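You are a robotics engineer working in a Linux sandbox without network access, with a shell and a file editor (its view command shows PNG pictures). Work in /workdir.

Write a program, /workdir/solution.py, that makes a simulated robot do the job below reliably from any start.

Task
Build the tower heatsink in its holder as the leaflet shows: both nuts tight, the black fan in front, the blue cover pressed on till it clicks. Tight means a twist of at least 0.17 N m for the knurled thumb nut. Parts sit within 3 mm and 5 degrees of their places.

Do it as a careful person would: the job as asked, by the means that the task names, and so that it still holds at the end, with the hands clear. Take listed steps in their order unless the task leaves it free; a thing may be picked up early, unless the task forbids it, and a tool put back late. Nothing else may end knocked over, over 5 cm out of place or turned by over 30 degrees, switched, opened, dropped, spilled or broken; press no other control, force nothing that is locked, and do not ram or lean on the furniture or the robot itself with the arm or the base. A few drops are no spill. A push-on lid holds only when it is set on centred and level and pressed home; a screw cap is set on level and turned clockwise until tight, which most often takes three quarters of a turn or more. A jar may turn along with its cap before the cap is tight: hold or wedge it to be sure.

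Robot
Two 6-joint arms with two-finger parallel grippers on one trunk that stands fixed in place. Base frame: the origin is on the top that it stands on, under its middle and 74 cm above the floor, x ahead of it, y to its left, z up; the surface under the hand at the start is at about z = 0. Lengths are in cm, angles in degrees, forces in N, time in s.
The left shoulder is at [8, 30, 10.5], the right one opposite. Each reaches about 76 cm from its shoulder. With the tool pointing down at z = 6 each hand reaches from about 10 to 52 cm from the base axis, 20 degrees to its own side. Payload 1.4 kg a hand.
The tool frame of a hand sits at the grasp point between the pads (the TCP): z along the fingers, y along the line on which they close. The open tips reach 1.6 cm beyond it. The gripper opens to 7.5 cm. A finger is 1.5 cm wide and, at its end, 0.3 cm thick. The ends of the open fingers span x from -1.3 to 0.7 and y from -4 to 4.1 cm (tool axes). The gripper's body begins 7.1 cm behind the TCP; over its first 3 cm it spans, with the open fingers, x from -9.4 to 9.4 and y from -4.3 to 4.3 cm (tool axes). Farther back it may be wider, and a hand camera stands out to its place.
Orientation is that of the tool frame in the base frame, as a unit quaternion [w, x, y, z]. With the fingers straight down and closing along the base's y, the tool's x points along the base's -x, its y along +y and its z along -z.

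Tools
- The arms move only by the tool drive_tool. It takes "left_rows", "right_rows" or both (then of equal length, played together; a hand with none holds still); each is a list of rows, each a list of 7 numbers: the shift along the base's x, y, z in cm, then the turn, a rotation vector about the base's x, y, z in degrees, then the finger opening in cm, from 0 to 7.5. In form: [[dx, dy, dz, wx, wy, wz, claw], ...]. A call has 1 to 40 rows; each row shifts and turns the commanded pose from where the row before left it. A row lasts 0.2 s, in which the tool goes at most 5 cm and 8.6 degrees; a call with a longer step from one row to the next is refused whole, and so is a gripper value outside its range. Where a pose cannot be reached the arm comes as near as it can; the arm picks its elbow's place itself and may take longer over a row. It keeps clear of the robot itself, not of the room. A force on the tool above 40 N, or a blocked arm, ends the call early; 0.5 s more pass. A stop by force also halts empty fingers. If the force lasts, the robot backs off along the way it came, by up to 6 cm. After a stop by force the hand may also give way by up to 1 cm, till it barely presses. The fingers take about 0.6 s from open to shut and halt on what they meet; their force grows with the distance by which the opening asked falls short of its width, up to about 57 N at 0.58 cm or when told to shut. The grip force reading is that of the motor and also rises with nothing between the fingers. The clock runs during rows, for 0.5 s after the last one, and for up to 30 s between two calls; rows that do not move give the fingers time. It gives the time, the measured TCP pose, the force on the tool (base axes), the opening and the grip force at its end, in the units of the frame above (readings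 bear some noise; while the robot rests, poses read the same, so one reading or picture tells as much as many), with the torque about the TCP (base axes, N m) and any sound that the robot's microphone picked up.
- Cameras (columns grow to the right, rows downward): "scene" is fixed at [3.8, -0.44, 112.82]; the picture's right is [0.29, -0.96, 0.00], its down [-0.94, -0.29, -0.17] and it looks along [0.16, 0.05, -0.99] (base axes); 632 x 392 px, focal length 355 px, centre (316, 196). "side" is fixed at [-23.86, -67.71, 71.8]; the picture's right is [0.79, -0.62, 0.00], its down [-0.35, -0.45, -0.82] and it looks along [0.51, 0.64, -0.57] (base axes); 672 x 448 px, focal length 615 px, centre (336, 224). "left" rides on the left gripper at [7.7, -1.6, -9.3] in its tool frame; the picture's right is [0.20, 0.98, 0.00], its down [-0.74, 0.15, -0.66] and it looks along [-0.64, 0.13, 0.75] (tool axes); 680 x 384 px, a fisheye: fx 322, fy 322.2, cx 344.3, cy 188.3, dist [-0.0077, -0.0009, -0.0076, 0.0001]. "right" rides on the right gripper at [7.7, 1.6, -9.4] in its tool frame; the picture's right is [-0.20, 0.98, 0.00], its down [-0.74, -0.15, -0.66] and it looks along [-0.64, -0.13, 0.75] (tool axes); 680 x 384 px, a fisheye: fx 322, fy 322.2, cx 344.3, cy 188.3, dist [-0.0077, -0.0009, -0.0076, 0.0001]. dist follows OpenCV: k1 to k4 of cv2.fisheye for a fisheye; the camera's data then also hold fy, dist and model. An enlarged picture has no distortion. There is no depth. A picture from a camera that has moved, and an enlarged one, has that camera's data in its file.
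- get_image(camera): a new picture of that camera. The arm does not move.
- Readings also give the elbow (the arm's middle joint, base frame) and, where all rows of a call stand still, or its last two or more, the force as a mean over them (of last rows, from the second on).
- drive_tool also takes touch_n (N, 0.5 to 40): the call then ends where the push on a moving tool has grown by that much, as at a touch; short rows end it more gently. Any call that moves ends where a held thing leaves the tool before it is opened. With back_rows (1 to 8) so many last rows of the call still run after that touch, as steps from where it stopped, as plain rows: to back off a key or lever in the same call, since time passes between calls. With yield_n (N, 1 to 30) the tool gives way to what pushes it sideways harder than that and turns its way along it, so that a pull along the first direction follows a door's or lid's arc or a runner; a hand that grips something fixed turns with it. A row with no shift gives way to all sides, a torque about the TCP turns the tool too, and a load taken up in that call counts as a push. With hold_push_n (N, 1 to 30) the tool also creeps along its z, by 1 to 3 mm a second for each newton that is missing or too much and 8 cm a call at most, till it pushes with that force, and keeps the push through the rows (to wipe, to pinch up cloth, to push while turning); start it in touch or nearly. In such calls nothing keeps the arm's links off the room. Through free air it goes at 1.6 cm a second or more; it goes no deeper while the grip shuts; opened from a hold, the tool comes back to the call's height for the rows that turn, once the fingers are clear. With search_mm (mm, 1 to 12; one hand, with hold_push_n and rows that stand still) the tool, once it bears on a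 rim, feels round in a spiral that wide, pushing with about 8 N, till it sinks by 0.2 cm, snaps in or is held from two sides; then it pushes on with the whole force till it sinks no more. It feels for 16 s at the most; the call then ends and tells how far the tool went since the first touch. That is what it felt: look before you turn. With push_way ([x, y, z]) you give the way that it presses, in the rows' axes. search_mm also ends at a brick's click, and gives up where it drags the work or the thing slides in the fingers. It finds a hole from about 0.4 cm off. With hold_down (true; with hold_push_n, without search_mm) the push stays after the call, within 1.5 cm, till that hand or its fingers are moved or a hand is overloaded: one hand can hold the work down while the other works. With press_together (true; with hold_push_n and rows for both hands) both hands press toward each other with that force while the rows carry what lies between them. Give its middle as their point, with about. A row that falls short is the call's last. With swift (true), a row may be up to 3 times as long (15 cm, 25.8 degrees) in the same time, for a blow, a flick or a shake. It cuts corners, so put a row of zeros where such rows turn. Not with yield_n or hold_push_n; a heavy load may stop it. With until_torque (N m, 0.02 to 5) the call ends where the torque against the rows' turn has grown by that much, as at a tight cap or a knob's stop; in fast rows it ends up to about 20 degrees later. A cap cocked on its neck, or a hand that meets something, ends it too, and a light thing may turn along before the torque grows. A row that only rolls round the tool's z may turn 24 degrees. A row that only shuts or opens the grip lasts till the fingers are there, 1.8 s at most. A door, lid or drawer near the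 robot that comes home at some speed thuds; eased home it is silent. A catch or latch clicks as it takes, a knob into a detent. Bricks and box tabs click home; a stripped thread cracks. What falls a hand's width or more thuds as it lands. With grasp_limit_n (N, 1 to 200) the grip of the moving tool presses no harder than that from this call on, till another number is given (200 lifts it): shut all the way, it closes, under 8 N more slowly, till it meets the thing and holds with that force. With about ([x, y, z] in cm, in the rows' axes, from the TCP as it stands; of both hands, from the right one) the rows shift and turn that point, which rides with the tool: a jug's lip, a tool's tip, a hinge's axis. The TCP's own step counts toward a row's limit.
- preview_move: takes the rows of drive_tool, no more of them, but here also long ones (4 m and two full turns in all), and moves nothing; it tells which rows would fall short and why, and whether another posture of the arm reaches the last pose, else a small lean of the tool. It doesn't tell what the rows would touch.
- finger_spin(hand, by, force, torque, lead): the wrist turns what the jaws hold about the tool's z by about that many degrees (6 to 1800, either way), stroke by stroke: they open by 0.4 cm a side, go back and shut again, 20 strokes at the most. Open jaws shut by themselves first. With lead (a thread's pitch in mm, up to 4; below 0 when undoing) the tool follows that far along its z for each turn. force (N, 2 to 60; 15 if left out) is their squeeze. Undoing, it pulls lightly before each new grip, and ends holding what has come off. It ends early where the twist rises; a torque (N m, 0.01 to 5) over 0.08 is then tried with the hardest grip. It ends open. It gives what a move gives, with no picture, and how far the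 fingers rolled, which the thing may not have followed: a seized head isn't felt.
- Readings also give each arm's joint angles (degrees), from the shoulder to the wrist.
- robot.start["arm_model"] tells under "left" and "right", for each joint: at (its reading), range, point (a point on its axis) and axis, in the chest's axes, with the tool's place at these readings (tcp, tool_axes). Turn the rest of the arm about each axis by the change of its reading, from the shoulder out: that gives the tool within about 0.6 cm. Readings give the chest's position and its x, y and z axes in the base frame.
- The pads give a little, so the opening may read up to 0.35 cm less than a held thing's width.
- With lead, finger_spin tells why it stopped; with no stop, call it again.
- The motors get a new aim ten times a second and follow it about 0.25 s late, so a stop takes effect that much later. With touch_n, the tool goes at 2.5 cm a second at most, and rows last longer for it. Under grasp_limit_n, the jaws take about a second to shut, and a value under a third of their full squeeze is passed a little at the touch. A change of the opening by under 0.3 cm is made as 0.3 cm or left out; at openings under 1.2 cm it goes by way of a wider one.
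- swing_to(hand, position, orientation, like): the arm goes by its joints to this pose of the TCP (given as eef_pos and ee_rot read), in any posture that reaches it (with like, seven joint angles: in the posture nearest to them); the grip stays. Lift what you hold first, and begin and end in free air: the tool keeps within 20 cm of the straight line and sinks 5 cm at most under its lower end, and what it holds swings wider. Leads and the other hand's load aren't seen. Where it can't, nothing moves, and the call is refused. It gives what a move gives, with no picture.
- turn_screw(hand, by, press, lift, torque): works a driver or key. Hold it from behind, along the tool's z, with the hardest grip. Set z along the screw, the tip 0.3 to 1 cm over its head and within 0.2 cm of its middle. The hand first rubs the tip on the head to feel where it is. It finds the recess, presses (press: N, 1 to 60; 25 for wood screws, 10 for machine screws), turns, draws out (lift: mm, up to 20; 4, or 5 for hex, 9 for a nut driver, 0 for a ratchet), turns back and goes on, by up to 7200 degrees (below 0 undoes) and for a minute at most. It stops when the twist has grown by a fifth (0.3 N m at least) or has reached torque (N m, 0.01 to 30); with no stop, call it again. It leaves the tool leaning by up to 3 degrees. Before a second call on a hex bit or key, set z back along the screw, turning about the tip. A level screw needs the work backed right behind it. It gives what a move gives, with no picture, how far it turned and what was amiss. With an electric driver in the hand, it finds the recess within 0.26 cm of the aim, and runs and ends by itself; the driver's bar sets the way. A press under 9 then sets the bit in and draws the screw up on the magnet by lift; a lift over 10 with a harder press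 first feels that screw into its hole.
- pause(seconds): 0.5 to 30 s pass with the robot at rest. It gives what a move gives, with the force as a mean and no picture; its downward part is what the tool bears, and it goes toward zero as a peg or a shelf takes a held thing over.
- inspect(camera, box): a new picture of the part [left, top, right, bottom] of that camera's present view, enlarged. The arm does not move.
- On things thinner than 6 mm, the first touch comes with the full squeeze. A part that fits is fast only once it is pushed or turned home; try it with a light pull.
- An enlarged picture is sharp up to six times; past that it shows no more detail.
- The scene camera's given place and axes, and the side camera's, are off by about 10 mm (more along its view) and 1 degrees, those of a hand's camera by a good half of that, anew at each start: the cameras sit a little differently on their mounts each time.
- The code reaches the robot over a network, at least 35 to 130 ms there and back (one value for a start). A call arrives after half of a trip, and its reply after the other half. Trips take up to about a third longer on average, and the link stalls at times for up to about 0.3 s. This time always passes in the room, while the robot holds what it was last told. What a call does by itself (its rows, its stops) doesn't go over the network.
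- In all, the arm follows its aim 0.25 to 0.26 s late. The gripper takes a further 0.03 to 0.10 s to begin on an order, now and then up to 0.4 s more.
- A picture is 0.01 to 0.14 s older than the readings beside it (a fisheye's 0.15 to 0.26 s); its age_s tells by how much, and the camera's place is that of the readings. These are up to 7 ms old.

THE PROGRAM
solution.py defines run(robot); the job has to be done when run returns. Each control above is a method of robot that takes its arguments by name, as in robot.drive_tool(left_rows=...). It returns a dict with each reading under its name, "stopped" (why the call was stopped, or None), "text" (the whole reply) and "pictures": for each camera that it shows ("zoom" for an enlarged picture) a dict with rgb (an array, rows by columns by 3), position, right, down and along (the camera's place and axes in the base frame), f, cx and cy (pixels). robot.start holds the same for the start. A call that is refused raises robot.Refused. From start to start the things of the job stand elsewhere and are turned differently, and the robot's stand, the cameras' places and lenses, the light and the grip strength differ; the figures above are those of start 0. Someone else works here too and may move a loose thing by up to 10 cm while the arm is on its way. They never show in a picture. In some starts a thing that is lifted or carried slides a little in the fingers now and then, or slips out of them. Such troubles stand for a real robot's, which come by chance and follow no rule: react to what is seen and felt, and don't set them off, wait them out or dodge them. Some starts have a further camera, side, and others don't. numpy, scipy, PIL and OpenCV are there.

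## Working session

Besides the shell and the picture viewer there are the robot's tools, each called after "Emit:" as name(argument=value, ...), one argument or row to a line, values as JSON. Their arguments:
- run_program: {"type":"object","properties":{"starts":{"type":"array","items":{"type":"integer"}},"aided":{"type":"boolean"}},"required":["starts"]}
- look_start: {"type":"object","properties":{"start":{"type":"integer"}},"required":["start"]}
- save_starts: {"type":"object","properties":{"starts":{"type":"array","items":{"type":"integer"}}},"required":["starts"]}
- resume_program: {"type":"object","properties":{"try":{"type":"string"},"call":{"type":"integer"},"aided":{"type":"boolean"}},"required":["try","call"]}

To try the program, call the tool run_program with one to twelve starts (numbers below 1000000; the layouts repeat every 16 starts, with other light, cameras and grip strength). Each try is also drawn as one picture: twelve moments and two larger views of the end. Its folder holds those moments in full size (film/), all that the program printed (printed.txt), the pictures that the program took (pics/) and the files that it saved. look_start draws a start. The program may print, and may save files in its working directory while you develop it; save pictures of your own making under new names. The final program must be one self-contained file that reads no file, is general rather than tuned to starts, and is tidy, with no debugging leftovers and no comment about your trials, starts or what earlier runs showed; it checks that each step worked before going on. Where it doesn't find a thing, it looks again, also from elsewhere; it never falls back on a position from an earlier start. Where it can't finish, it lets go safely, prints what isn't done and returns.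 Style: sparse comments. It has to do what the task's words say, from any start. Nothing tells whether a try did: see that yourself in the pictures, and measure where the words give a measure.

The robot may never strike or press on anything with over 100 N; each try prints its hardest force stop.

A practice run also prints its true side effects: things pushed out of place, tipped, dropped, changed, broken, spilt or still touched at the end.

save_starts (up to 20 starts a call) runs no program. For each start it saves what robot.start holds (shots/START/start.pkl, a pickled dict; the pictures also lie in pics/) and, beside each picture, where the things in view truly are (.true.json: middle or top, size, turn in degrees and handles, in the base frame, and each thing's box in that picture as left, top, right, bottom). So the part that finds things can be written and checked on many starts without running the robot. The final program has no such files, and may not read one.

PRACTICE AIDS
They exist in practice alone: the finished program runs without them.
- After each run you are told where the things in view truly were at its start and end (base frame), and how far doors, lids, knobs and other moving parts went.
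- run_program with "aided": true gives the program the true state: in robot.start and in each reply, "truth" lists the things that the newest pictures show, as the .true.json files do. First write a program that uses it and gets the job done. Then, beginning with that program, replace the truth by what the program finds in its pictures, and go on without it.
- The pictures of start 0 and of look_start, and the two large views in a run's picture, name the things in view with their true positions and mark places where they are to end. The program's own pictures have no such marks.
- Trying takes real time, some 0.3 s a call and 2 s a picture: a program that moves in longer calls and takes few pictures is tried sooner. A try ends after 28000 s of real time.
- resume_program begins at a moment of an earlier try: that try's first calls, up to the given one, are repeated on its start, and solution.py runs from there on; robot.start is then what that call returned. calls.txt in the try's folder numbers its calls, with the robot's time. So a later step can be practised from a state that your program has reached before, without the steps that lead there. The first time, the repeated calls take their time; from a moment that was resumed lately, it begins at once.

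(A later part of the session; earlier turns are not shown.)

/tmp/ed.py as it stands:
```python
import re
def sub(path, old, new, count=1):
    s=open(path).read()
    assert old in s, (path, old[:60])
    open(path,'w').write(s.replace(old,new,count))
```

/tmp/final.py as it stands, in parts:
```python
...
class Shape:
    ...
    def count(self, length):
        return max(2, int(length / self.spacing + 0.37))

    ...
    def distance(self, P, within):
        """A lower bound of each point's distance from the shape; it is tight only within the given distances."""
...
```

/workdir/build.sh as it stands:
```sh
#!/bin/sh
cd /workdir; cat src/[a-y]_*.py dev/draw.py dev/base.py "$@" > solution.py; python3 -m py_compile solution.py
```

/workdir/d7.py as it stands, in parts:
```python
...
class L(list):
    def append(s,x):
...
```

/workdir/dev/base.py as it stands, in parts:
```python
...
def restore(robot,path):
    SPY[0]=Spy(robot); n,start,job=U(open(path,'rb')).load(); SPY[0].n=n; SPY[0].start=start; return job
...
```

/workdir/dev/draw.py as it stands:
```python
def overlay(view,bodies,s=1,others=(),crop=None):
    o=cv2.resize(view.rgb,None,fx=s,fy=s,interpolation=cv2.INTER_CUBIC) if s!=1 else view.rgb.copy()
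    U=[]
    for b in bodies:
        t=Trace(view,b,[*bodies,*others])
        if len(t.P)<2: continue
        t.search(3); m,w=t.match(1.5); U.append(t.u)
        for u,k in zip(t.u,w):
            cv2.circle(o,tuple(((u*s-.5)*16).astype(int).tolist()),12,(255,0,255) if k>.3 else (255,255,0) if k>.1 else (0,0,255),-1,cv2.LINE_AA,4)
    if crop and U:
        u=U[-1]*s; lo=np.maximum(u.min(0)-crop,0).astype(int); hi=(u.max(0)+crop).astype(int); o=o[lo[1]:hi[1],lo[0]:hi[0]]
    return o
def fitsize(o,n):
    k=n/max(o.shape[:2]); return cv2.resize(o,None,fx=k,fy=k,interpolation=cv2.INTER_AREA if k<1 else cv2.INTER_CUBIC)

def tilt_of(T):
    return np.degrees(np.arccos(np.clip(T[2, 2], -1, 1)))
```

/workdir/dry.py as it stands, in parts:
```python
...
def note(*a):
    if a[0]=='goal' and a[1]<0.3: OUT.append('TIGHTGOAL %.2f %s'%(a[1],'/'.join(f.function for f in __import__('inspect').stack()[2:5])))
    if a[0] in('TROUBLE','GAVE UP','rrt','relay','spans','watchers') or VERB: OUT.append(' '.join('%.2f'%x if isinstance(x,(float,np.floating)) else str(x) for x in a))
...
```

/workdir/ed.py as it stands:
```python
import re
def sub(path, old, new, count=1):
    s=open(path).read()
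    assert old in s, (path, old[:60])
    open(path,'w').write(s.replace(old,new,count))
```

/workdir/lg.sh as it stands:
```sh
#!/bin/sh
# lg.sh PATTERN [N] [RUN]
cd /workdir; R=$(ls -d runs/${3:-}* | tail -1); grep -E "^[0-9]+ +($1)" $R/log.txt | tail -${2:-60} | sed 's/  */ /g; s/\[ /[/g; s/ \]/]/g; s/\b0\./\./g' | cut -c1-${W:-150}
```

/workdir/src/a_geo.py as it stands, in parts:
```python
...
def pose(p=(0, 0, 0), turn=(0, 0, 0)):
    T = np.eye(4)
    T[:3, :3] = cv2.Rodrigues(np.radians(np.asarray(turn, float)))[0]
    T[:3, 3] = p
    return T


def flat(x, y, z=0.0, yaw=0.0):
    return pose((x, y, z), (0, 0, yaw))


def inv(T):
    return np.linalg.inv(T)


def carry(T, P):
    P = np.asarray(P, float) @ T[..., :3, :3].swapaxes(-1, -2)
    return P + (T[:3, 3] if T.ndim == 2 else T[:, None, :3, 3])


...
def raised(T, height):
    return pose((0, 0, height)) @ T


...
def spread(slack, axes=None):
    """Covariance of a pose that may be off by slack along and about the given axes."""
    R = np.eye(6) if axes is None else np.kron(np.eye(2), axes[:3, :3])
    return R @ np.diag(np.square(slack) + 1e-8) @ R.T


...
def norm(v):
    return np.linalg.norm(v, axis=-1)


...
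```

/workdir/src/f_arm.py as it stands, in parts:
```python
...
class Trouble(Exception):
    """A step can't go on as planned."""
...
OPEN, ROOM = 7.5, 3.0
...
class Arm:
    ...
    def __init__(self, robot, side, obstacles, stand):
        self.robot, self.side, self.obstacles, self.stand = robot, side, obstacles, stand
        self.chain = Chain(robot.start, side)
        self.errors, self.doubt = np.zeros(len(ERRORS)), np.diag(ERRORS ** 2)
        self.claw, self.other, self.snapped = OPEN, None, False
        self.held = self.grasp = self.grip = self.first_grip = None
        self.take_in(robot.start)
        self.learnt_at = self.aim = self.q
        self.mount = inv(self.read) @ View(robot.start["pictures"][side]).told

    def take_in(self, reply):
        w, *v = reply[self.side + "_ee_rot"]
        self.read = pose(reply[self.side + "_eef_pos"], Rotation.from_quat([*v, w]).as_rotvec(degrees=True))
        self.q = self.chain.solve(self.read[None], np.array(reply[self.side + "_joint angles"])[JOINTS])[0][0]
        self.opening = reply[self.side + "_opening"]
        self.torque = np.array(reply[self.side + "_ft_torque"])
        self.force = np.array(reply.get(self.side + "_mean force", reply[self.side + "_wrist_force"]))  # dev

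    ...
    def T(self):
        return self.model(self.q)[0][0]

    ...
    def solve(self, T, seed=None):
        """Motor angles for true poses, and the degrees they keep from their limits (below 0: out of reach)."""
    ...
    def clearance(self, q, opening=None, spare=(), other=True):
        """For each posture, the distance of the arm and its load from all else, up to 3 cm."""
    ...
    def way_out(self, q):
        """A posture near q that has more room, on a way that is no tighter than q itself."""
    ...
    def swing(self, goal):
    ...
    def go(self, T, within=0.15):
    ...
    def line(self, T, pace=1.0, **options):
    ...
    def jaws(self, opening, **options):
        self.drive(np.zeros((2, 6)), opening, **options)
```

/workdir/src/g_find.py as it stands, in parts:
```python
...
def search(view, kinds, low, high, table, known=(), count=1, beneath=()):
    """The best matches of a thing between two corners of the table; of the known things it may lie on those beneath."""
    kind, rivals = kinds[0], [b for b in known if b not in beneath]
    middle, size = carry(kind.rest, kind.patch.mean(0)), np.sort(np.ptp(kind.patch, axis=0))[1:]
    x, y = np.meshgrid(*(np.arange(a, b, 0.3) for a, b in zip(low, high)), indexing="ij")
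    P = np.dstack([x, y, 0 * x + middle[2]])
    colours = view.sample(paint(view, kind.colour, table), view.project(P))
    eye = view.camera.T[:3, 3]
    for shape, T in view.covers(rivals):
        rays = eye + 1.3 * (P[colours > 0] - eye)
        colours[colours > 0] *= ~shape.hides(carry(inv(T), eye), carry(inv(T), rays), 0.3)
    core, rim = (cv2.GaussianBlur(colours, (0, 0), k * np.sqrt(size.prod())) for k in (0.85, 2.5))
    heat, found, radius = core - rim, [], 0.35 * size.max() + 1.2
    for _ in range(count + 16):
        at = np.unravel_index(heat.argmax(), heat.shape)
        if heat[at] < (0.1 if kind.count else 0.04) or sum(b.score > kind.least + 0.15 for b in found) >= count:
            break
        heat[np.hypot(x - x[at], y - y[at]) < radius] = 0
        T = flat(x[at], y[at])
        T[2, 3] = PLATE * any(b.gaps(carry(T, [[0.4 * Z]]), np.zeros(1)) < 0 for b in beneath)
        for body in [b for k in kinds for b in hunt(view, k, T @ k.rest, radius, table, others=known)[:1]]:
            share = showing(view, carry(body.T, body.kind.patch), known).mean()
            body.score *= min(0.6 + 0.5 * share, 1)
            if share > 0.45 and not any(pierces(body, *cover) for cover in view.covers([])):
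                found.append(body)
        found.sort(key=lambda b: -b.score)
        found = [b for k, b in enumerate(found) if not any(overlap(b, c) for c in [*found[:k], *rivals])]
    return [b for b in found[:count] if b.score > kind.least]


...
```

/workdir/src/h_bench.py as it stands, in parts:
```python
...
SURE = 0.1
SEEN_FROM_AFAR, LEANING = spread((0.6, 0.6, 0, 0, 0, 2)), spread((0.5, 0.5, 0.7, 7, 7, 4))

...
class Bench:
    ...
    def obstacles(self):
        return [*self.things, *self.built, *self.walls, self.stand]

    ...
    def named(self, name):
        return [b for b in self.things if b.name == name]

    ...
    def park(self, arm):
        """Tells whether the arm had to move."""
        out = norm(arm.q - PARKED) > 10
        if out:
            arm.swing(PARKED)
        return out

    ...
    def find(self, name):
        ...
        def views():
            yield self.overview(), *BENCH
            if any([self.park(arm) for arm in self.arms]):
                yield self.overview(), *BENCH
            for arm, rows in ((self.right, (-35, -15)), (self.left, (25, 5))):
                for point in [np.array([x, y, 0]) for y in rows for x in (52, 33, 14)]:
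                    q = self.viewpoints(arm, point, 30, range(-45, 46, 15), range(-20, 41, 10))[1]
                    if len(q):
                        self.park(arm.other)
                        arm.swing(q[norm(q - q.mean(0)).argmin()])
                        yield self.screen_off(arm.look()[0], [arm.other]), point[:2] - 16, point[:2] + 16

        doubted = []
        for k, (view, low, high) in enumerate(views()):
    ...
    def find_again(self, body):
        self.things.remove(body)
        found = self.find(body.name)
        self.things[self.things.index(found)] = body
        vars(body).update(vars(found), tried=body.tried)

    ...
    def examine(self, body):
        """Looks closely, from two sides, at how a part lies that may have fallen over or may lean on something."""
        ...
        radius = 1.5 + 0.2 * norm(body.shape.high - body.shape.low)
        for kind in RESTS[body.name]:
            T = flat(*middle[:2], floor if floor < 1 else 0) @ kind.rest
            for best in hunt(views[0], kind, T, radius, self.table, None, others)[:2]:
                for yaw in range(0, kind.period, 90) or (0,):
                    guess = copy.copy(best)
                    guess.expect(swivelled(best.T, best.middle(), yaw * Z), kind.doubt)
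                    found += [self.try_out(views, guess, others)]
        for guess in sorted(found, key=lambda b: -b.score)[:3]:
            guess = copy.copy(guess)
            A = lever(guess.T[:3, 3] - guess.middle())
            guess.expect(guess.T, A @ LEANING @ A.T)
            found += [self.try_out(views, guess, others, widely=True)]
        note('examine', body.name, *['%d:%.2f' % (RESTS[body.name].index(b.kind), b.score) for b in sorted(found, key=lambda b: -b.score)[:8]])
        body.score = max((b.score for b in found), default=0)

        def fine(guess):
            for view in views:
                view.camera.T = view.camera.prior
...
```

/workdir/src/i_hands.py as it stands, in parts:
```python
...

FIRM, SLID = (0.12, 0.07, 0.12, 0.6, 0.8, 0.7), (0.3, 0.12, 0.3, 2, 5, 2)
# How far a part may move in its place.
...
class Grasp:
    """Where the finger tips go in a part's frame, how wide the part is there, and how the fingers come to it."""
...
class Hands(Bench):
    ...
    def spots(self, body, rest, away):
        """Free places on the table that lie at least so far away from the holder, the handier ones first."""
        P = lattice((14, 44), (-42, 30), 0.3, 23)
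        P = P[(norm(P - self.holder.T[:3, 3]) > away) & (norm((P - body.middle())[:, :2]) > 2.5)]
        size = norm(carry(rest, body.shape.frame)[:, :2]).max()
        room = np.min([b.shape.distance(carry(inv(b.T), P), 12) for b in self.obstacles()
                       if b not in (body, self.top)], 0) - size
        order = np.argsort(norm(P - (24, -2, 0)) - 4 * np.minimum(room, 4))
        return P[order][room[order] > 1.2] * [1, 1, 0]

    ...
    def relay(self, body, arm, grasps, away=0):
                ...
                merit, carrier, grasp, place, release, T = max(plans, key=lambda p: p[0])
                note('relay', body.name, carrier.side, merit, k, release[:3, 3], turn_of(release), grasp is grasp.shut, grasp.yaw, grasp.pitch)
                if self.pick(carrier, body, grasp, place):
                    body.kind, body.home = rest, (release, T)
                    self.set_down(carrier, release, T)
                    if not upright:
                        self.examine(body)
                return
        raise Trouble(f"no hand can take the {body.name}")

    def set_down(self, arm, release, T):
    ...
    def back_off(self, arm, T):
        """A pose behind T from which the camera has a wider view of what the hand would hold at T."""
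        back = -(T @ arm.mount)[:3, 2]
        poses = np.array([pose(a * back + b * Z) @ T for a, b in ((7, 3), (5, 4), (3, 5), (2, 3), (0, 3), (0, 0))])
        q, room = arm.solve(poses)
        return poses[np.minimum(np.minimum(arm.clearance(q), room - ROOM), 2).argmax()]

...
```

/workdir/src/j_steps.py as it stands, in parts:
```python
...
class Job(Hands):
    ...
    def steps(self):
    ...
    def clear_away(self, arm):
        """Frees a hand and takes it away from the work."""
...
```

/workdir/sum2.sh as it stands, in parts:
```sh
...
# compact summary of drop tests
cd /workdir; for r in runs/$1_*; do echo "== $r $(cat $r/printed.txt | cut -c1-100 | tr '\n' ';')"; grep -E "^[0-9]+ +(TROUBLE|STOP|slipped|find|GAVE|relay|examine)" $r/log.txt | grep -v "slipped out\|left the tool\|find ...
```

```bash
cd /workdir; cat > /tmp/p.py <<'EOF'
exec(open('/workdir/ed.py').read())
sub('src/f_arm.py','''            self.aim = self.q
            raise Trouble(f"the {self.side} arm is held up")''','''            self.aim = self.q
            self.line(raised(self.T @ pose(-Z), 2))
            raise Trouble(f"the {self.side} arm is held up")''')
sub('src/i_hands.py','''        self.park(arm.other)
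        arm.go(self.back_off(arm, place @ grasp.before), 1)
''','''        self.park(arm.other)
        if arm.claw < grasp.opening and arm.clearance(arm.q, grasp.opening)[0] > 1:
            arm.jaws(grasp.opening)
        arm.go(self.back_off(arm, place @ grasp.before), 1)
''')
sub('src/i_hands.py','''        raise Trouble(f"no hand can take the {body.name}")
''','''        self.drag(body)

    def drag(self, body):
        """Draws a part that no hand can take out into the open, with the shut fingers on its top."""
        middle, shifts = body.middle(), np.array([flat(0, 0, 0, yaw)[:3, :3] @ (5 * X) for yaw in range(0, 360, 30)])
        column = middle + np.outer(np.arange(-1, 6, 0.1), Z)
        top = column[(np.cumsum(body.shape.distance(carry(inv(body.T), column), 1) < 0)).argmax()]
        room = np.min([b.shape.distance(carry(inv(b.T), middle + shifts), 12) for b in self.obstacles()
                       if b not in (body, self.top)], 0)
        tools = np.array([Grasp(top + Z, yaw, pitch, 0, 0, Z).T for yaw in range(0, 360, 20) for pitch in (0, 15, 30)])
        for shift in shifts[np.argsort(norm(middle + shifts - HANDY) - 4 * np.minimum(room, 8))[:3]]:
            for arm in self.arms[::-1]:
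                stops = [arm.solve(pose(share * shift - Z * (share > 0)) @ tools) for share in (0, 0.1, 0.5, 1)]
                free = np.min([np.minimum(arm.clearance(q, 0, [body, self.top], False), room - ROOM)
                               for q, room in stops], 0)
                note('drag', body.name, arm.side, top, shift, free.max())
                if free.max() > 0.3 and body.tried.count("drag") < 3:
                    body.tried.append("drag")
                    self.park(arm.other)
                    arm.swing(arm.way_out(arm.q))
                    arm.jaws(0)
                    arm.go(tools[free.argmax()], 0.3)
                    arm.line(raised(arm.T, -min(top[2] + 0.8, 2.5)), 0.3, touch_n=5)
                    arm.line(pose(shift) @ arm.T, 0.3, hold_push_n=4, push_way=[0, 0, -1])
                    arm.aim = arm.q
                    arm.line(raised(arm.T, 3))
                    return self.find_again(body)
        raise Trouble(f"no hand can take the {body.name}")
''')
sub('src/i_hands.py','norm(P - (24, -2, 0))','norm(P - HANDY)')
sub('src/i_hands.py','''FIRM, SLID =''','''HANDY = np.array([24, -2, 0])
FIRM, SLID =''')
sub('src/h_bench.py','''        for guess in sorted(found, key=lambda b: -b.score)[:3]:
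            guess = copy.copy(guess)
''','''        found.sort(key=lambda b: -b.score)
        for guess in {*found[:2], *{b.kind: b for b in found[::-1]}.values()}:
            guess = copy.copy(guess)
''')
sub('src/h_bench.py','spread((0.5, 0.5, 0.7, 7, 7, 4))','spread((0.5, 0.5, 0.7, 9, 9, 4))')
EOF
python3 /tmp/p.py; cat dev/t5.py | head -20; grep -n "CHECKPOINT step07" runs/059_start51/log.txt; grep "CHECKPOINT step14" runs/059_start6/log.txt;  grep "CHECKPOINT step04" runs/059_start49/log.txt; tail -2 runs/059_start49/calls.txt | cut -c1-100
```

```text
def run(robot):
    import re
    SPY[0]=Spy(robot); j=Job(robot); j.walls=[]; out=[]; rng=np.random.default_rng(1)
    for a in j.arms:
        sg=1 if a.side=='left' else -1; n=0
        while n<150:
            T=np.array([tool_at((rng.uniform(-2,30),sg*rng.uniform(-15,55),rng.uniform(1,25)),rng.uniform(-180,180),rng.uniform(-40,55)) for _ in range(200)])
            q,room=a.solve(T); c=a.clearance(q,other=False)
            for g in q[(room>5)&(c<0)][:10]:
                mid=np.r_[g[0],25,80,60,90,g[5]]
                Q=np.linspace(mid,g,200); c=a.clearance(Q,other=False); k=max(np.argmax(c<2.99)-25,0)
                Q=np.vstack([a.q,np.linspace(a.q,mid,6)[1:],np.linspace(mid,Q[k],4)[1:],np.linspace(Q[k],g,33)[1:]])
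                F=a.chain.forward(Q)[0]; rows=np.c_[gap(F[1:],F[:-1]),np.full(40,7.5)]
                try: t=robot.preview_move(**{a.side+'_rows':rows.tolist()})['text']
                except robot.Refused as e: t='refused '+str(e)
                out.append((a.side,Q,t)); n+=1
    pickle.dump((robot.start,out),open('self.pkl','wb'))
229:344 CHECKPOINT step07 t=760 real=863 cpu=275 rss=373
945 CHECKPOINT step14 t=2044 real=2405 cpu=918 rss=402
173 CHECKPOINT step04 t=292 real=279 cpu=51 rss=315
235 486.9 s get_image
236 486.9 s inspect
```

```bash
cd /workdir; cat > dev/r.py <<'EOF'
exec(open('/workdir/dev/drop.py').read().split('def run')[0].split('Arm.drive=drive; Hands.take=take')[1])
def run(robot):
    j=restore(robot,'/workdir/runs/%s/ck_%s.pkl'%CK)
    for a in j.arms: a.take_in(robot.start); a.aim=a.q; a.claw=a.opening
    GO(j)
    for arm in j.arms[::-1]: j.clear_away(arm)
EOF
cat > /tmp/g.py <<'EOF'
CK=('059_start6','step14')
def GO(j):
    j.things=[b for b in j.things if b.name!='cover']
    dict(j.steps())['the cover']()
EOF
./build.sh dev/r.py /tmp/g.py
```

```text
(no output)
```

Emit:
resume_program(
  try="059_start6",
  call=945,
  aided=true,
)

```text
start 6: the program crashed; ended at 2290 s after 106 calls; force stops 0; side effects: tw fins0 was dropped, not set down; tw fan rear was dropped, not set down; tw fins3 was dropped, not set down; picture: runs/060_start6/film.png
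truly, at the start (base frame, cm): copper base block middle [24.9, -4.5, 1.6], turned -156.0 degrees; looped heat pipe middle [40.6, 18.5, 7.0], turned -90.0 degrees; looped heat pipe middle [44.4, 18.5, 7.0], turned -90.0 degrees; looped heat pipe middle [48.4, 18.5, 7.0], turned -90.0 degrees; clamp bar middle [26.7, 15.5, 0.9], turned -97.0 degrees; fin pack middle [20.5, -32.8, 1.0], turned -55.0 degrees; fin pack middle [23.7, -46.7, 1.0], turned -26.0 degrees; fin pack middle [18.7, -16.4, 1.0], turned -144.0 degrees; fin pack middle [39.2, -41.4, 1.0], turned 161.0 degrees; slide-on fan middle [45.5, -24.5, 4.2], turned -117.0 degrees; slide-on fan middle [53.4, -37.2, 4.2], turned 88.0 degrees; knurled thumb nut middle [23.9, 4.3, 0.7], turned -84.0 degrees; knurled thumb nut middle [36.3, 7.2, 0.7], turned -71.0 degrees; top cover middle [47.9, -1.2, 0.7], turned -81.0 degrees; carton middle [48.0, 43.5, 4.5], turned 0.0 degrees; tower heatsink leaflet middle [63.0, -8.1, 13.3], turned -90.0 degrees
truly, at the end (base frame, cm): copper base block middle [37.0, -10.5, 2.4], turned 90.0 degrees; looped heat pipe middle [38.5, -10.5, 7.6], turned -90.0 degrees; looped heat pipe middle [37.0, -10.5, 7.6], turned -90.0 degrees; looped heat pipe middle [35.5, -10.5, 7.6], turned -90.0 degrees; clamp bar middle [37.0, -10.5, 3.1], turned 90.0 degrees; fin pack middle [37.0, -10.5, 7.8], turned 90.0 degrees; fin pack middle [37.0, -10.5, 11.8], turned 90.0 degrees; fin pack middle [37.0, -10.5, 5.8], turned -90.0 degrees; fin pack middle [37.0, -10.5, 9.8], turned -90.0 degrees; slide-on fan middle [33.6, -10.5, 8.9], turned -90.0 degrees; slide-on fan middle [40.3, -10.6, 8.9], turned 90.0 degrees; knurled thumb nut middle [41.2, -10.5, 4.1], turned -87.0 degrees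; knurled thumb nut middle [32.8, -10.5, 4.1], turned -63.0 degrees; top cover middle [53.5, -4.5, 2.2], turned 90.0 degrees
Traceback (most recent call last):
  File "solution.py", line 2438, in run
    GO(j)
    ~~^^^
  File "solution.py", line 2443, in GO
    dict(j.steps())['the cover']()
    ~~~~~~~~~~~~~~~~~~~~~~~~~~~~^^
  File "solution.py", line 2324, in <lambda>
    yield "the cover", lambda: self.install("cover", right, self.set_cover, place(0, PACKS_TOP + 0.15), 2)
                               ~~~~~~~~~~~~^^^^^^^^^^^^^^^^^^^^^^^^^^^^^^^^^^^^^^^^^^^^^^^^^^^^^^^^^^^^^^^
  File "solution.py", line 2076, in install
    self.fetch(body, arm, grasps)
    ~~~~~~~~~~^^^^^^^^^^^^^^^^^^^
  File "solution.py", line 1827, in fetch
    self.relay(body, arm, grasps)
    ~~~~~~~~~~^^^^^^^^^^^^^^^^^^^
  File "solution.py", line 1783, in relay
    self.drag(body)
    ~~~~~~~~~^^^^^^
  File "solution.py", line 1809, in drag
    return self.find_again(body)
           ~~~~~~~~~~~~~~~^^^^^^
  File "solution.py", line 1460, in find_again
    found = self.find(body.name)
  File "solution.py", line 1455, in find
    raise Lost(f"the {name} is nowhere to be seen")
<run_path>.Lost: the cover is nowhere to be seen
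```

```bash
cd /workdir; W=170 ./lg.sh "drag|chosen|find c.*\(|relay|TROUBLE|examine" 40 060 | sed 's/np.float64//; s/array//'; grep -B3 -A2 hold_push runs/060*/moves.txt | cut -c1-200 | head -8; ls runs/060*/dbg | grep jpg | tr '\n' ' '
```

```text
952 find cover ((.5340160734894857), ([52.82, -6.98]))
958 examine cover 3:.69 3:.68 2:.68 0:.68 3:.63 3:.63 3:.63 3:.63
958 chosen 0 [-.46 -33.03 .8] TRUE [16.2 5.9 2.3] yaw 90.0 tilt 52 | mine [16.61 5.71 1.44] -89.9 33.0
966 find cover ((.5353702657400242), ([52.82, -6.98]))
972 examine cover 0:.61 3:.58 3:.58 3:.58 3:.58 0:.57 2:.57 0:.57
972 chosen 3 [-172.32 -1.66 -49.77] TRUE [16.2 5.9 2.3] yaw 90.0 tilt 52 | mine [16.2 5.57 1.76] -88.5 147.8
972 drag cover right [54.77 -5.95 2.24] [-4.33 2.5 .] 1.21
995 find cover ((.6526985464142591), ([52.86, -5.79]))
1001 examine cover 2:.65 2:.65 3:.63 2:.60 2:.60 0:.59 3:.58 3:.58
1001 chosen 3 [-166.86 -2.99 -58.6] TRUE [16.3 5.9 2.3] yaw 90.0 tilt 48 | mine [17.38 6.43 1.5] -81.4 141.2
1001 drag cover right [55.54 -5.21 2.3] [-5. . .] .61
976 drive t2141 r n37 d[ 46.74  48.61 -13.18 -21.25  -5.9   89.54] c0.00  -> p[52.77 -4.67  5.41] F[-1.66  1.55  7.48] M[-0.03 -0.07 -0.01] o0.00 g40  
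977 drive t2142 r n3 d[ 0.16 -0.03 -0.47 -0.38 -0.09  0.1 ] c0.00  -> p[52.78 -4.65  5.31] F[-6.02 -0.96  9.92] M[-0.01 -0.1  -0.04] o0.00 g39  
978 drive t2143 r n9 d[-0.18  0.07 -2.07  0.25  0.1   0.08] c0.00 {'touch_n': 5} -> p[52.67 -4.63  5.38] F[-3.4 -2.3 -0.2] M[0.05 0.   0.02] o0.00 g39 stopped in row 3 (right hand): the force on the t
979 drive t2148 r n19 d[-4.31  2.55  0.02 -0.    0.11 -0.02] c0.00 {'hold_push_n': 4, 'push_way': [0, 0, -1]} -> p[49.07 -2.49  1.73] F[ 2.92 -0.27  3.11] M[-0.01  0.01  0.06] o0.00 g40  
980 drive t2149 r n6 d[ 0.01 -0.02  3.    0.   -0.    0.  ] c0.00  -> p[48.68 -2.12  4.28] F[ 0.14  0.02 -0.9 ] M[-0.03 -0.04  0.01] o0.00 g39  
# find cover
--
1009 drive t2213 r n3 d[ 0.79 -0.16 -0.24 -0.78 -1.42 -0.05] c0.00  -> p[53.65 -4.63  5.19] F[-6.59 -0.97  3.98] M[ 0.    0.01 -0.03] o0.00 g39  
0958_examine.jpg 0972_examine.jpg 1001_examine.jpg 
```

```bash
cd /workdir; cat > /tmp/g.py <<'EOF'
CK=('059_start49','step04')
def GO(j):
    j.things=[b for b in j.things if b.name!='bar']
    try: dict(j.steps())['the clamp bar']()
    except Lost as e: print('bar',e)
    for n in ('pack','nut','cover'):
        b=j.named(n)[0]; j.examine(b); p=b.T[:3,3].copy()
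        try: j.drag(b)
        except (Lost,Trouble) as e: print(n,e)
        print(n,p,b.T[:3,3])
EOF
./build.sh dev/r.py /tmp/g.py
```

```text
(no output)
```

Emit:
resume_program(
  try="059_start49",
  call=236,
  aided=true,
)

```text
start 49: the program ran to its end; ended at 1011 s after 188 calls; force stops 0; side effects: none; picture: runs/061_start49/film.png
truly, at the start (base frame, cm): copper base block middle [63.6, 23.6, 1.6], turned 107.0 degrees; looped heat pipe middle [40.6, 18.5, 7.0], turned -90.0 degrees; looped heat pipe middle [44.4, 18.5, 7.0], turned -90.0 degrees; looped heat pipe middle [48.4, 18.5, 7.0], turned -90.0 degrees; clamp bar middle [18.1, 24.9, 0.9], turned -64.0 degrees; fin pack middle [21.7, -39.8, 1.0], turned 157.0 degrees; fin pack middle [18.3, -12.4, 1.0], turned -103.0 degrees; fin pack middle [36.0, -27.8, 1.0], turned 15.0 degrees; fin pack middle [35.6, -38.9, 1.0], turned -93.0 degrees; slide-on fan middle [46.7, -20.6, 4.2], turned 85.0 degrees; slide-on fan middle [52.4, -40.2, 4.2], turned 27.0 degrees; knurled thumb nut middle [24.2, 5.3, 0.7], turned -26.0 degrees; knurled thumb nut middle [22.8, -1.6, 0.7], turned -96.0 degrees; top cover middle [45.5, 6.0, 0.7], turned -72.0 degrees; carton middle [48.0, 43.5, 4.5], turned 0.0 degrees; tower heatsink leaflet middle [60.6, -9.4, 13.3], turned -91.0 degrees
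truly, at the end (base frame, cm): copper base block middle [37.0, -10.5, 2.4], turned 90.0 degrees; looped heat pipe middle [38.5, -10.5, 7.6], turned -90.0 degrees; looped heat pipe middle [37.0, -10.5, 7.6], turned -90.0 degrees; looped heat pipe middle [35.6, -10.5, 7.6], turned -90.0 degrees; clamp bar middle [37.0, -10.6, 3.1], turned 90.0 degrees; fin pack middle [21.7, -39.8, 1.0], turned 157.0 degrees; fin pack middle [18.6, -12.2, 1.0], turned -103.0 degrees; fin pack middle [36.0, -27.8, 1.0], turned 15.0 degrees; fin pack middle [35.6, -38.9, 1.0], turned -93.0 degrees; slide-on fan middle [46.7, -20.6, 4.2], turned 85.0 degrees; slide-on fan middle [52.4, -40.2, 4.2], turned 27.0 degrees; knurled thumb nut middle [25.7, 5.2, 1.0], turned -97.0 degrees; knurled thumb nut middle [22.8, -1.6, 0.7], turned -96.0 degrees; top cover middle [45.3, 6.0, 0.7], turned -72.0 degrees; carton middle [48.0, -59.5, 4.5], turned 0.0 degrees
pack [ 16.19 -10.51   0.12] [ 16.55 -10.35   0.13]
nut [22.4   7.14 -0.  ] [23.39  7.2   0.99]
cover [43.48  7.79 -0.  ] [43.38  7.87 -0.  ]
```

```bash
cd /workdir; python3 - <<'EOF'
s=open('src/i_hands.py').read()
a=s.index('        self.drag(body)\n'); b=s.index('        raise Trouble(f"no hand can take')
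s=s[:a]+s[b:]
s=s.replace('HANDY = np.array([24, -2, 0])\n','').replace('norm(P - HANDY)','norm(P - (24, -2, 0))')
open('src/i_hands.py','w').write(s)
EOF
diff -r old/src_057 src | grep -c '^[<>]'; ./build.sh dev/t.py; cat sum.sh; ./sum.sh 058 | cut -c1-600
```

```text
61
#!/bin/sh
# sum.sh RUNNO : one block per start
cd /workdir; for r in runs/$1_*; do echo "== $r $(cat $r/printed.txt | tail -3 | cut -c1-150) | $(grep CHECKPOINT $r/log.txt | grep step | sed 's/.*t=\([0-9]*\).*/\1/' | tr '\n' ' ')"; grep -E "^[0-9]+ +(TROUBLE|STOP|HEARD|SLID|slipped|find|GAVE${2:+|$2})" $r/log.txt | sed 's/np.float64//g; s/array//g; s/\(\.[0-9][0-9]\)[0-9]*/\1/g; s/  */ /g; s/\b0\./\./g; s/stopped in row [0-9]* //; s/: the force on the tool passed its limit at//; s/(the readings.*//' | cut -c1-70 | tr '\n' ';' | cut -c1-${W:-900}; echo; done
== runs/058_start48 The heatsink is built. | 82 133 227 274 322 421 718 1084 1136 1186 1243 1324 1581 1920 2016 2037 
92 SLID;115 SLID;139 SLID;240 SLID;657 HEARD thud;657 STOP (right hand): the held thing left the tool; the commanded pos;657 TROUBLE the white fan slipped out of the fingers;659 slipped at [ 38.28 -34.49 18.01];666 find white fan ((.71), ([ 53.18, -37.64]));680 SLID;726 SLID;771 find black fan;779 find black fan ((.58), ([15.61, -2.83]));783 find black fan;794 find black fan;802 find black fan ((.57), ([15.61, -2.83]));806 find black fan;917 HEARD snap;

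== runs/058_start49 Stopped: the base is nowhere to be seen. Not done: the base, the pipes, the clamp bar, the front nut, the back nut, the fin packs, the white fan, the  | 82 
92 find base;100 find base;102 find base;104 find base;106 find base;108 find base;111 find base;113 find base;115 find base;117 find base;119 find base;119 GAVE UP the base is nowhere to be seen;

== runs/058_start50 The heatsink is built. | 316 370 418 456 504 606 908 1222 2040 2125 2263 2311 2376 2609 2694 2714 
49 find pack ((.54), ([ 19.93, -52.53]));53 find pack ((.51), ([39.77, 18.87]));58 find pack;66 find pack ((.50), ([39.75, 18.87]));70 find pack;73 find pack;75 find pack ((.77), ([ 18.92, -39.67]));497 STOP (right hand): the held thing left the tool; the commanded pos;497 TROUBLE the pack slipped out of the fingers;499 slipped at [ 40.72 -25.26 15.66];506 find pack ((.50), ([ 64.45, -67.01]));510 find pack ((.50), ([ 22.89, -52.75]));514 find pack;522 find pack ((.64), ([ 48.61, -28.15]));526 find pack;528 find pack;530 find pack;532 find pack;534 find pack;537 find pack;539 find pack;541 fin

== runs/058_start51 Stopped: the nut doesn't get tight. Not done: the back nut, the fin packs, the white fan, the black fan, the cover, pressing the cover on | 80 138 187 232 278 379 720 
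366 HEARD thud;366 STOP (right hand): the held thing left the tool; the commanded pos;366 TROUBLE the nut slipped out of the fingers;368 slipped at [30.5 -1.43 14.25];375 find nut ((.85), ([43.91, 9.91]));453 SLID;473 SLID;620 GAVE UP the nut doesn't get tight;

== runs/058_start52 The heatsink is built. | 81 300 347 388 434 518 846 1191 1237 1306 1374 1421 1520 1633 1718 1737 
53 find base ((.61), ([10.6 , -5.29]));57 find base;65 find base ((.72), ([10.61, -5.28]));69 find base;79 find base ((.53), ([10.3 , -5.23]));83 find base;91 find base ((.72), ([10.61, -5.28]));95 find base;854 HEARD snap;

== runs/058_start53 The heatsink is built. | 84 138 180 226 276 415 798 1152 1204 1254 1299 1346 1453 1514 1566 1584 
780 HEARD snap;
```

Emit:
run_program(
  starts=[54,55,56,57,58,59],
  aided=false,
)

```text
start 54: the program ran to its end; ended at 1585 s after 743 calls; force stops 0; side effects: none; picture: runs/062_start54/film.png
truly, at the start (base frame, cm): copper base block middle [24.9, -4.5, 1.6], turned -156.0 degrees; looped heat pipe middle [40.6, 18.5, 7.0], turned -90.0 degrees; looped heat pipe middle [44.4, 18.5, 7.0], turned -90.0 degrees; looped heat pipe middle [48.4, 18.5, 7.0], turned -90.0 degrees; clamp bar middle [26.7, 15.5, 0.9], turned -97.0 degrees; fin pack middle [20.5, -32.8, 1.0], turned -55.0 degrees; fin pack middle [23.7, -46.7, 1.0], turned -26.0 degrees; fin pack middle [18.7, -16.4, 1.0], turned -144.0 degrees; fin pack middle [39.2, -41.4, 1.0], turned 161.0 degrees; slide-on fan middle [45.5, -24.5, 4.2], turned -117.0 degrees; slide-on fan middle [53.4, -37.2, 4.2], turned 88.0 degrees; knurled thumb nut middle [23.9, 4.3, 0.7], turned -84.0 degrees; knurled thumb nut middle [36.3, 7.2, 0.7], turned -71.0 degrees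; top cover middle [47.9, -1.2, 0.7], turned -81.0 degrees; carton middle [48.0, 43.5, 4.5], turned 0.0 degrees; tower heatsink leaflet middle [63.0, -8.1, 13.3], turned -90.0 degrees
truly, at the end (base frame, cm): copper base block middle [37.0, -10.5, 2.4], turned 89.0 degrees; looped heat pipe middle [38.5, -10.5, 7.6], turned -90.0 degrees; looped heat pipe middle [37.0, -10.5, 7.6], turned -90.0 degrees; looped heat pipe middle [35.5, -10.5, 7.6], turned -90.0 degrees; clamp bar middle [37.1, -10.5, 3.1], turned 88.0 degrees; fin pack middle [37.0, -10.5, 7.8], turned 90.0 degrees; fin pack middle [37.0, -10.5, 11.8], turned 90.0 degrees; fin pack middle [37.0, -10.5, 5.8], turned -90.0 degrees; fin pack middle [37.0, -10.5, 9.8], turned -90.0 degrees; slide-on fan middle [33.7, -10.5, 8.9], turned -90.0 degrees; slide-on fan middle [40.3, -10.5, 8.9], turned 90.0 degrees; knurled thumb nut middle [41.2, -10.6, 3.7], turned -80.0 degrees; knurled thumb nut middle [32.8, -10.4, 3.7], turned -99.0 degrees; top cover middle [37.0, -10.5, 13.5], turned -90.0 degrees; carton middle [48.0, -59.5, 4.5], turned 0.0 degrees
The heatsink is built.

start 55: the program ran to its end; ended at 1468 s after 720 calls; force stops 0; side effects: none; picture: runs/062_start55/film.png
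truly, at the start (base frame, cm): copper base block middle [15.3, -6.5, 1.6], turned 46.0 degrees; looped heat pipe middle [40.6, 18.5, 7.0], turned -90.0 degrees; looped heat pipe middle [44.4, 18.5, 7.0], turned -90.0 degrees; looped heat pipe middle [48.4, 18.5, 7.0], turned -90.0 degrees; clamp bar middle [31.9, 27.8, 0.9], turned 112.0 degrees; fin pack middle [58.9, -37.7, 1.0], turned 169.0 degrees; fin pack middle [32.6, -41.4, 1.0], turned -38.0 degrees; fin pack middle [22.1, -23.6, 1.0], turned 21.0 degrees; fin pack middle [17.2, -35.1, 1.0], turned 82.0 degrees; slide-on fan middle [43.8, -24.1, 4.2], turned -97.0 degrees; slide-on fan middle [43.1, -40.8, 4.2], turned -111.0 degrees; knurled thumb nut middle [25.9, -0.1, 0.7], turned -176.0 degrees; knurled thumb nut middle [34.1, 7.7, 0.7], turned 137.0 degrees; top cover middle [46.0, 6.2, 0.7], turned -80.0 degrees; carton middle [48.0, 43.5, 4.5], turned 0.0 degrees; carton middle [48.0, -59.5, 4.5], turned 0.0 degrees
truly, at the end (base frame, cm): copper base block middle [37.0, -10.5, 2.4], turned 89.0 degrees; looped heat pipe middle [38.5, -10.5, 7.6], turned -90.0 degrees; looped heat pipe middle [37.0, -10.5, 7.6], turned -90.0 degrees; looped heat pipe middle [35.5, -10.5, 7.6], turned -90.0 degrees; clamp bar middle [37.1, -10.5, 3.1], turned 89.0 degrees; fin pack middle [37.0, -10.5, 11.8], turned -90.0 degrees; fin pack middle [37.0, -10.5, 7.8], turned 90.0 degrees; fin pack middle [37.0, -10.5, 5.8], turned 90.0 degrees; fin pack middle [37.0, -10.5, 9.8], turned -90.0 degrees; slide-on fan middle [33.7, -10.5, 8.9], turned -90.0 degrees; slide-on fan middle [40.3, -10.5, 8.9], turned 90.0 degrees; knurled thumb nut middle [32.8, -10.4, 3.7], turned 172.0 degrees; knurled thumb nut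 middle [41.2, -10.5, 3.7], turned -22.0 degrees; top cover middle [37.0, -10.5, 13.5], turned -90.0 degrees; carton middle [48.0, 43.5, 4.5], turned 0.0 degrees; carton middle [48.0, -59.5, 4.5], turned 0.0 degrees
The heatsink is built.

start 56: the program ran to its end; ended at 1383 s after 646 calls; force stops 0; side effects: tw fan rear is still touched; picture: runs/062_start56/film.png
truly, at the start (base frame, cm): copper base block middle [24.1, 18.0, 1.6], turned -114.0 degrees; looped heat pipe middle [40.6, 18.5, 7.0], turned -90.0 degrees; looped heat pipe middle [44.4, 18.5, 7.0], turned -90.0 degrees; looped heat pipe middle [48.4, 18.5, 7.0], turned -90.0 degrees; clamp bar middle [46.6, 28.1, 0.9], turned -85.0 degrees; fin pack middle [22.0, -28.4, 1.0], turned 88.0 degrees; fin pack middle [19.3, -12.2, 1.0], turned -75.0 degrees; fin pack middle [35.7, -25.9, 1.0], turned 80.0 degrees; fin pack middle [34.5, -38.5, 1.0], turned -155.0 degrees; slide-on fan middle [43.7, -26.7, 4.2], turned -76.0 degrees; slide-on fan middle [50.7, -39.4, 4.2], turned -101.0 degrees; knurled thumb nut middle [25.3, 1.3, 0.7], turned -65.0 degrees; knurled thumb nut middle [41.1, -0.3, 0.7], turned -12.0 degrees; top cover middle [41.5, 6.7, 0.7], turned -140.0 degrees; carton middle [48.0, 43.5, 4.5], turned 0.0 degrees; tower heatsink leaflet middle [61.8, -9.8, 13.3], turned -91.0 degrees
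truly, at the end (base frame, cm): copper base block middle [37.0, -10.5, 2.4], turned -91.0 degrees; looped heat pipe middle [38.5, -10.5, 7.6], turned -90.0 degrees; looped heat pipe middle [37.0, -10.5, 7.6], turned -90.0 degrees; looped heat pipe middle [35.5, -10.5, 7.6], turned -90.0 degrees; clamp bar middle [37.1, -10.4, 3.1], turned 89.0 degrees; fin pack middle [37.1, -10.5, 9.8], turned 90.0 degrees; fin pack middle [37.0, -10.5, 7.8], turned -90.0 degrees; fin pack middle [37.0, -10.5, 5.8], turned 90.0 degrees; fin pack middle [37.0, -10.5, 11.8], turned -90.0 degrees; slide-on fan middle [43.7, -26.7, 4.2], turned -76.0 degrees; slide-on fan middle [11.5, -9.6, 6.2], turned 115.0 degrees; knurled thumb nut middle [41.2, -10.6, 3.7], turned -66.0 degrees; knurled thumb nut middle [32.8, -10.4, 3.7], turned 167.0 degrees; top cover middle [41.5, 6.7, 0.7], turned -140.0 degrees; carton middle [48.0, 43.5, 4.5], turned 0.0 degrees
Stopped: the right arm met something on its way. Not done: the white fan, the black fan, the cover, pressing the cover on
The right hand isn't clear: the right arm met something on its way

start 57: the program ran to its end; ended at 1608 s after 771 calls; force stops 0; side effects: none; picture: runs/062_start57/film.png
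truly, at the start (base frame, cm): copper base block middle [27.1, 18.7, 1.6], turned 75.0 degrees; looped heat pipe middle [40.6, 18.5, 7.0], turned -90.0 degrees; looped heat pipe middle [44.4, 18.5, 7.0], turned -90.0 degrees; looped heat pipe middle [48.4, 18.5, 7.0], turned -90.0 degrees; clamp bar middle [15.1, -8.2, 0.9], turned 147.0 degrees; fin pack middle [19.9, -20.7, 1.0], turned -85.0 degrees; fin pack middle [21.7, -37.4, 1.0], turned -6.0 degrees; fin pack middle [30.2, -25.3, 1.0], turned 20.0 degrees; fin pack middle [33.2, -35.9, 1.0], turned -107.0 degrees; slide-on fan middle [48.4, -18.9, 4.2], turned -104.0 degrees; slide-on fan middle [44.7, -31.8, 4.2], turned -33.0 degrees; knurled thumb nut middle [25.5, 1.0, 0.7], turned 124.0 degrees; knurled thumb nut middle [32.6, 1.4, 0.7], turned -85.0 degrees; top cover middle [46.5, 3.9, 0.7], turned -63.0 degrees; carton middle [48.0, 43.5, 4.5], turned 0.0 degrees; carton middle [48.0, -59.5, 4.5], turned 0.0 degrees
truly, at the end (base frame, cm): copper base block middle [37.0, -10.5, 2.4], turned 89.0 degrees; looped heat pipe middle [38.5, -10.5, 7.6], turned -90.0 degrees; looped heat pipe middle [37.0, -10.5, 7.6], turned -90.0 degrees; looped heat pipe middle [35.5, -10.5, 7.6], turned -90.0 degrees; clamp bar middle [37.0, -10.5, 3.1], turned 89.0 degrees; fin pack middle [37.0, -10.5, 7.8], turned -90.0 degrees; fin pack middle [37.0, -10.5, 11.8], turned -90.0 degrees; fin pack middle [37.0, -10.5, 5.8], turned 90.0 degrees; fin pack middle [37.0, -10.5, 9.8], turned 90.0 degrees; slide-on fan middle [33.7, -10.5, 8.9], turned -90.0 degrees; slide-on fan middle [40.3, -10.5, 8.9], turned 90.0 degrees; knurled thumb nut middle [41.2, -10.5, 3.7], turned 122.0 degrees; knurled thumb nut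 middle [32.8, -10.4, 3.7], turned -101.0 degrees; top cover middle [37.0, -10.5, 13.5], turned -90.0 degrees; carton middle [48.0, 43.5, 4.5], turned 0.0 degrees; carton middle [48.0, -59.5, 4.5], turned 0.0 degrees
The heatsink is built.

start 58: the program ran to its end; ended at 1795 s after 810 calls; force stops 0; side effects: none; picture: runs/062_start58/film.png
truly, at the start (base frame, cm): copper base block middle [22.4, -11.0, 1.6], turned -38.0 degrees; looped heat pipe middle [40.6, 18.5, 7.0], turned -90.0 degrees; looped heat pipe middle [44.4, 18.5, 7.0], turned -90.0 degrees; looped heat pipe middle [48.4, 18.5, 7.0], turned -90.0 degrees; clamp bar middle [13.3, 0.4, 0.9], turned -178.0 degrees; fin pack middle [20.4, -24.6, 1.0], turned 170.0 degrees; fin pack middle [23.8, -35.3, 1.0], turned -1.0 degrees; fin pack middle [55.1, -37.8, 1.0], turned 106.0 degrees; fin pack middle [36.2, -43.7, 1.0], turned -71.0 degrees; slide-on fan middle [42.8, -25.7, 4.2], turned 176.0 degrees; slide-on fan middle [46.6, -37.7, 4.2], turned -108.0 degrees; knurled thumb nut middle [20.4, -0.1, 0.7], turned -86.0 degrees; knurled thumb nut middle [40.6, 2.3, 0.7], turned 70.0 degrees; top cover middle [48.3, -1.9, 0.7], turned -78.0 degrees; carton middle [48.0, 43.5, 4.5], turned 0.0 degrees; tower heatsink leaflet middle [62.6, -9.0, 13.3], turned -90.0 degrees
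truly, at the end (base frame, cm): copper base block middle [37.0, -10.5, 2.4], turned -90.0 degrees; looped heat pipe middle [38.5, -10.5, 7.6], turned -90.0 degrees; looped heat pipe middle [37.0, -10.5, 7.6], turned -90.0 degrees; looped heat pipe middle [35.5, -10.5, 7.6], turned -90.0 degrees; clamp bar middle [37.0, -10.4, 3.1], turned 90.0 degrees; fin pack middle [37.0, -10.5, 5.8], turned -90.0 degrees; fin pack middle [37.0, -10.5, 7.8], turned 90.0 degrees; fin pack middle [37.0, -10.5, 9.8], turned -90.0 degrees; fin pack middle [37.0, -10.5, 11.8], turned 90.0 degrees; slide-on fan middle [33.7, -10.4, 8.9], turned -90.0 degrees; slide-on fan middle [40.3, -10.5, 8.9], turned 90.0 degrees; knurled thumb nut middle [41.2, -10.5, 3.7], turned -83.0 degrees; knurled thumb nut middle [32.8, -10.5, 3.7], turned 55.0 degrees; top cover middle [37.0, -10.5, 13.5], turned -90.0 degrees; carton middle [48.0, -59.5, 4.5], turned 0.0 degrees; carton middle [48.0, 43.5, 4.5], turned 0.0 degrees
The heatsink is built.

start 59: the program ran to its end; ended at 1654 s after 767 calls; force stops 0; side effects: none; picture: runs/062_start59/film.png
truly, at the start (base frame, cm): copper base block middle [26.8, 19.5, 1.6], turned -121.0 degrees; looped heat pipe middle [40.6, 18.5, 7.0], turned -90.0 degrees; looped heat pipe middle [44.4, 18.5, 7.0], turned -90.0 degrees; looped heat pipe middle [48.4, 18.5, 7.0], turned -90.0 degrees; clamp bar middle [58.4, 25.6, 0.9], turned 130.0 degrees; fin pack middle [16.9, -27.7, 1.0], turned 17.0 degrees; fin pack middle [20.5, -6.6, 1.0], turned 42.0 degrees; fin pack middle [29.0, -24.7, 1.0], turned 92.0 degrees; fin pack middle [30.6, -39.0, 1.0], turned -97.0 degrees; slide-on fan middle [43.7, -24.0, 4.2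], turned -88.0 degrees; slide-on fan middle [51.8, -36.5, 4.2], turned 3.0 degrees; knurled thumb nut middle [17.6, 1.2, 0.7], turned -97.0 degrees; knurled thumb nut middle [29.6, 3.2, 0.7], turned 108.0 degrees; top cover middle [42.1, 4.1, 0.7], turned -116.0 degrees; carton middle [48.0, 43.5, 4.5], turned 0.0 degrees; tower heatsink leaflet middle [61.2, -6.0, 13.3], turned -92.0 degrees
truly, at the end (base frame, cm): copper base block middle [37.0, -10.5, 2.4], turned 89.0 degrees; looped heat pipe middle [38.5, -10.5, 7.6], turned -90.0 degrees; looped heat pipe middle [37.0, -10.5, 7.6], turned -90.0 degrees; looped heat pipe middle [35.5, -10.5, 7.6], turned -90.0 degrees; clamp bar middle [37.1, -10.5, 3.1], turned -90.0 degrees; fin pack middle [37.0, -10.5, 9.8], turned 90.0 degrees; fin pack middle [37.0, -10.5, 7.8], turned 90.0 degrees; fin pack middle [37.0, -10.5, 5.8], turned 90.0 degrees; fin pack middle [37.0, -10.5, 11.8], turned 90.0 degrees; slide-on fan middle [33.7, -10.5, 8.9], turned -90.0 degrees; slide-on fan middle [40.3, -10.5, 8.9], turned 90.0 degrees; knurled thumb nut middle [41.2, -10.6, 3.7], turned -102.0 degrees; knurled thumb nut middle [32.8, -10.4, 3.7], turned 120.0 degrees; top cover middle [37.0, -10.5, 13.5], turned -90.0 degrees; carton middle [48.0, -59.5, 4.5], turned 0.0 degrees; carton middle [48.0, 43.5, 4.5], turned 0.0 degrees
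The heatsink is built.
```

```bash
cd /workdir; W=500 ./sum.sh 062 | cut -c1-500 | sed 's/|.*//' | grep -v "^$"; W=190 ./lg.sh "." 5000 062_start56 | awk '$1>=575' | grep -v " fine \| fix " | cut -c1-170 | sed 's/np.float64//; s/array//' | head -60
```

```text
== runs/062_start54 The heatsink is built. 
86 SLID;115 SLID;143 SLID;183 SLID;485 TROUBLE the right arm met something on its way;515 STOP (right hand): the held thing left the tool; the commanded pos;515 TROUBLE the pack slipped out of the fingers;517 slipped at [20.75 .57 3.34];524 find pack;532 find pack ((.86), ([20.2, 1.1]));741 HEARD snap;
== runs/062_start55 The heatsink is built. 
718 HEARD snap;
== runs/062_start56 Stopped: the right arm met something on its way. Not done: the white fan, the black fan, the cover, pressing the cover on
The right hand isn't clear: the right arm met something on its way 
116 SLID;601 HEARD thud;601 STOP (right hand): the held thing left the tool; the commanded pos;601 TROUBLE the white fan slipped out of the fingers;603 slipped at [ 34.26 -37.64 12. ];610 find white fan ((.78), ([ 51.05, -40.62]));639 TROUBLE the right arm met something on its way;640 TROUBLE the right arm met something on its way;641 TROUBLE the right arm met something on its way;642 TROUBLE the right arm met something on its way;643 TROUBLE the right arm met something on its way;644 TROUBLE th
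== runs/062_start57 The heatsink is built. 
722 SLID;739 SLID;769 HEARD snap;
== runs/062_start58 The heatsink is built. 
57 SLID;195 STOP (right hand): the held thing left the tool; the commanded pos;195 TROUBLE the bar slipped out of the fingers;197 slipped at [ 9.54 -1.45 2.82];204 find bar ((.58), ([40.22, 18.91]));211 find bar;219 find bar ((.81), ([ 9.44, -.92]));225 find bar ((.62), ([40.24, 18.93]));232 find bar;581 TROUBLE the right arm can't reach its goal;692 SLID;710 SLID;808 HEARD snap;
== runs/062_start59 The heatsink is built. 
49 find white fan;57 find white fan ((.65), ([ 51.93, -37.22]));63 find white fan;132 TROUBLE the left arm is held up;137 SLID;143 SLID;226 SLID;515 SLID;632 SLID;670 SLID;691 SLID;741 SLID;765 HEARD snap;
575 grip pack .74 [-.05 -.01 .04 .08 .14 -.2] .75 [-.06 -.01 .05 .21 .11 -.26]
575 CHECKPOINT held11 t=1223 real=1418 cpu=100 rss=350
575 goal 1.24
575 rrt 0 2.20
580 grip pack .71 [-.07 -.01 .04 .27 .1 -.06] .71 [-.07 -.01 .05 .31 .09 -.06]
580 align [-.02 .05 .07 .41 -.15 .36] 
585 feed [. . 2.5] [-.1 -.03 -.65 -.39 .07 .04] [1.78 .73 .24]
586 lower [-.02 .04 -.04 .1 -.41 .01] [2.18 1.02 7.58]
590 seated pack .69 .69 [.02 .02 -.06 .13 -.18 .03] 
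590 CHECKPOINT step11 t=1247 real=1444 cpu=103 rss=350
590 relay white fan right .49 0 [22.18 .55 .] [. . 120.] False -90 35
590 goal 3.00
590 rrt 1 2.20
593 study white fan .73 .73 [-.08 -.46 . -. -. -.25]
593 goal 1.34
595 study white fan .75 .75 [-.03 .19 -. -. -. .29]
597 grasp miss [.07 -.04 -.07 -.12 .05 .11]
598 width 2.42 2.51
600 grip white fan .66 [-.07 -.01 . -.42 .22 -.09] .68 [-.08 .01 -. -.65 .15 -.25]
600 goal 3.00
600 rrt 0 2.20
601 HEARD thud
601 STOP stopped in row 10 (right hand): the held thing left the tool; the commanded pose is now the measured one
601 TROUBLE the white fan slipped out of the fingers
603 slipped at [34.26 -37.64 12.]
610 find white fan ((.7887284451933861), ([51.05, -40.62]))
616 examine white fan 2:.77 2:.77 2:.77 2:.77 2:.73 2:.73 2:.66 2:.66
616 chosen 2 [16.05 88.96 -16.05] 
624 relay white fan right .11 1 [11.53 -11.04 5.28] [-132.84 -28.95 -83.24] False 90 -15
624 goal 3.00
627 study white fan .71 .71 [-.25 . -. -. . .03]
627 goal .70
630 study white fan .73 .73 [-.03 .05 -. -. . .35]
632 grasp miss [-.05 -.06 .08 .05 -.09 -.27]
633 width 2.62 2.51
635 grip white fan .19 [.07 .05 .02 -.07 -.49 .35] .27 [-.33 .21 -.13 .02 -4.04 .5]
635 goal 3.00
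635 rrt 61 .68
639 TROUBLE the right arm met something on its way
639 goal 3.00
640 TROUBLE the right arm met something on its way
640 goal 3.00
641 TROUBLE the right arm met something on its way
641 goal 3.00
642 TROUBLE the right arm met something on its way
642 goal 3.00
643 TROUBLE the right arm met something on its way
643 goal 3.00
644 TROUBLE the right arm met something on its way
644 goal 3.00
645 TROUBLE the right arm met something on its way
645 GAVE UP the right arm met something on its way
645 goal 3.00
```

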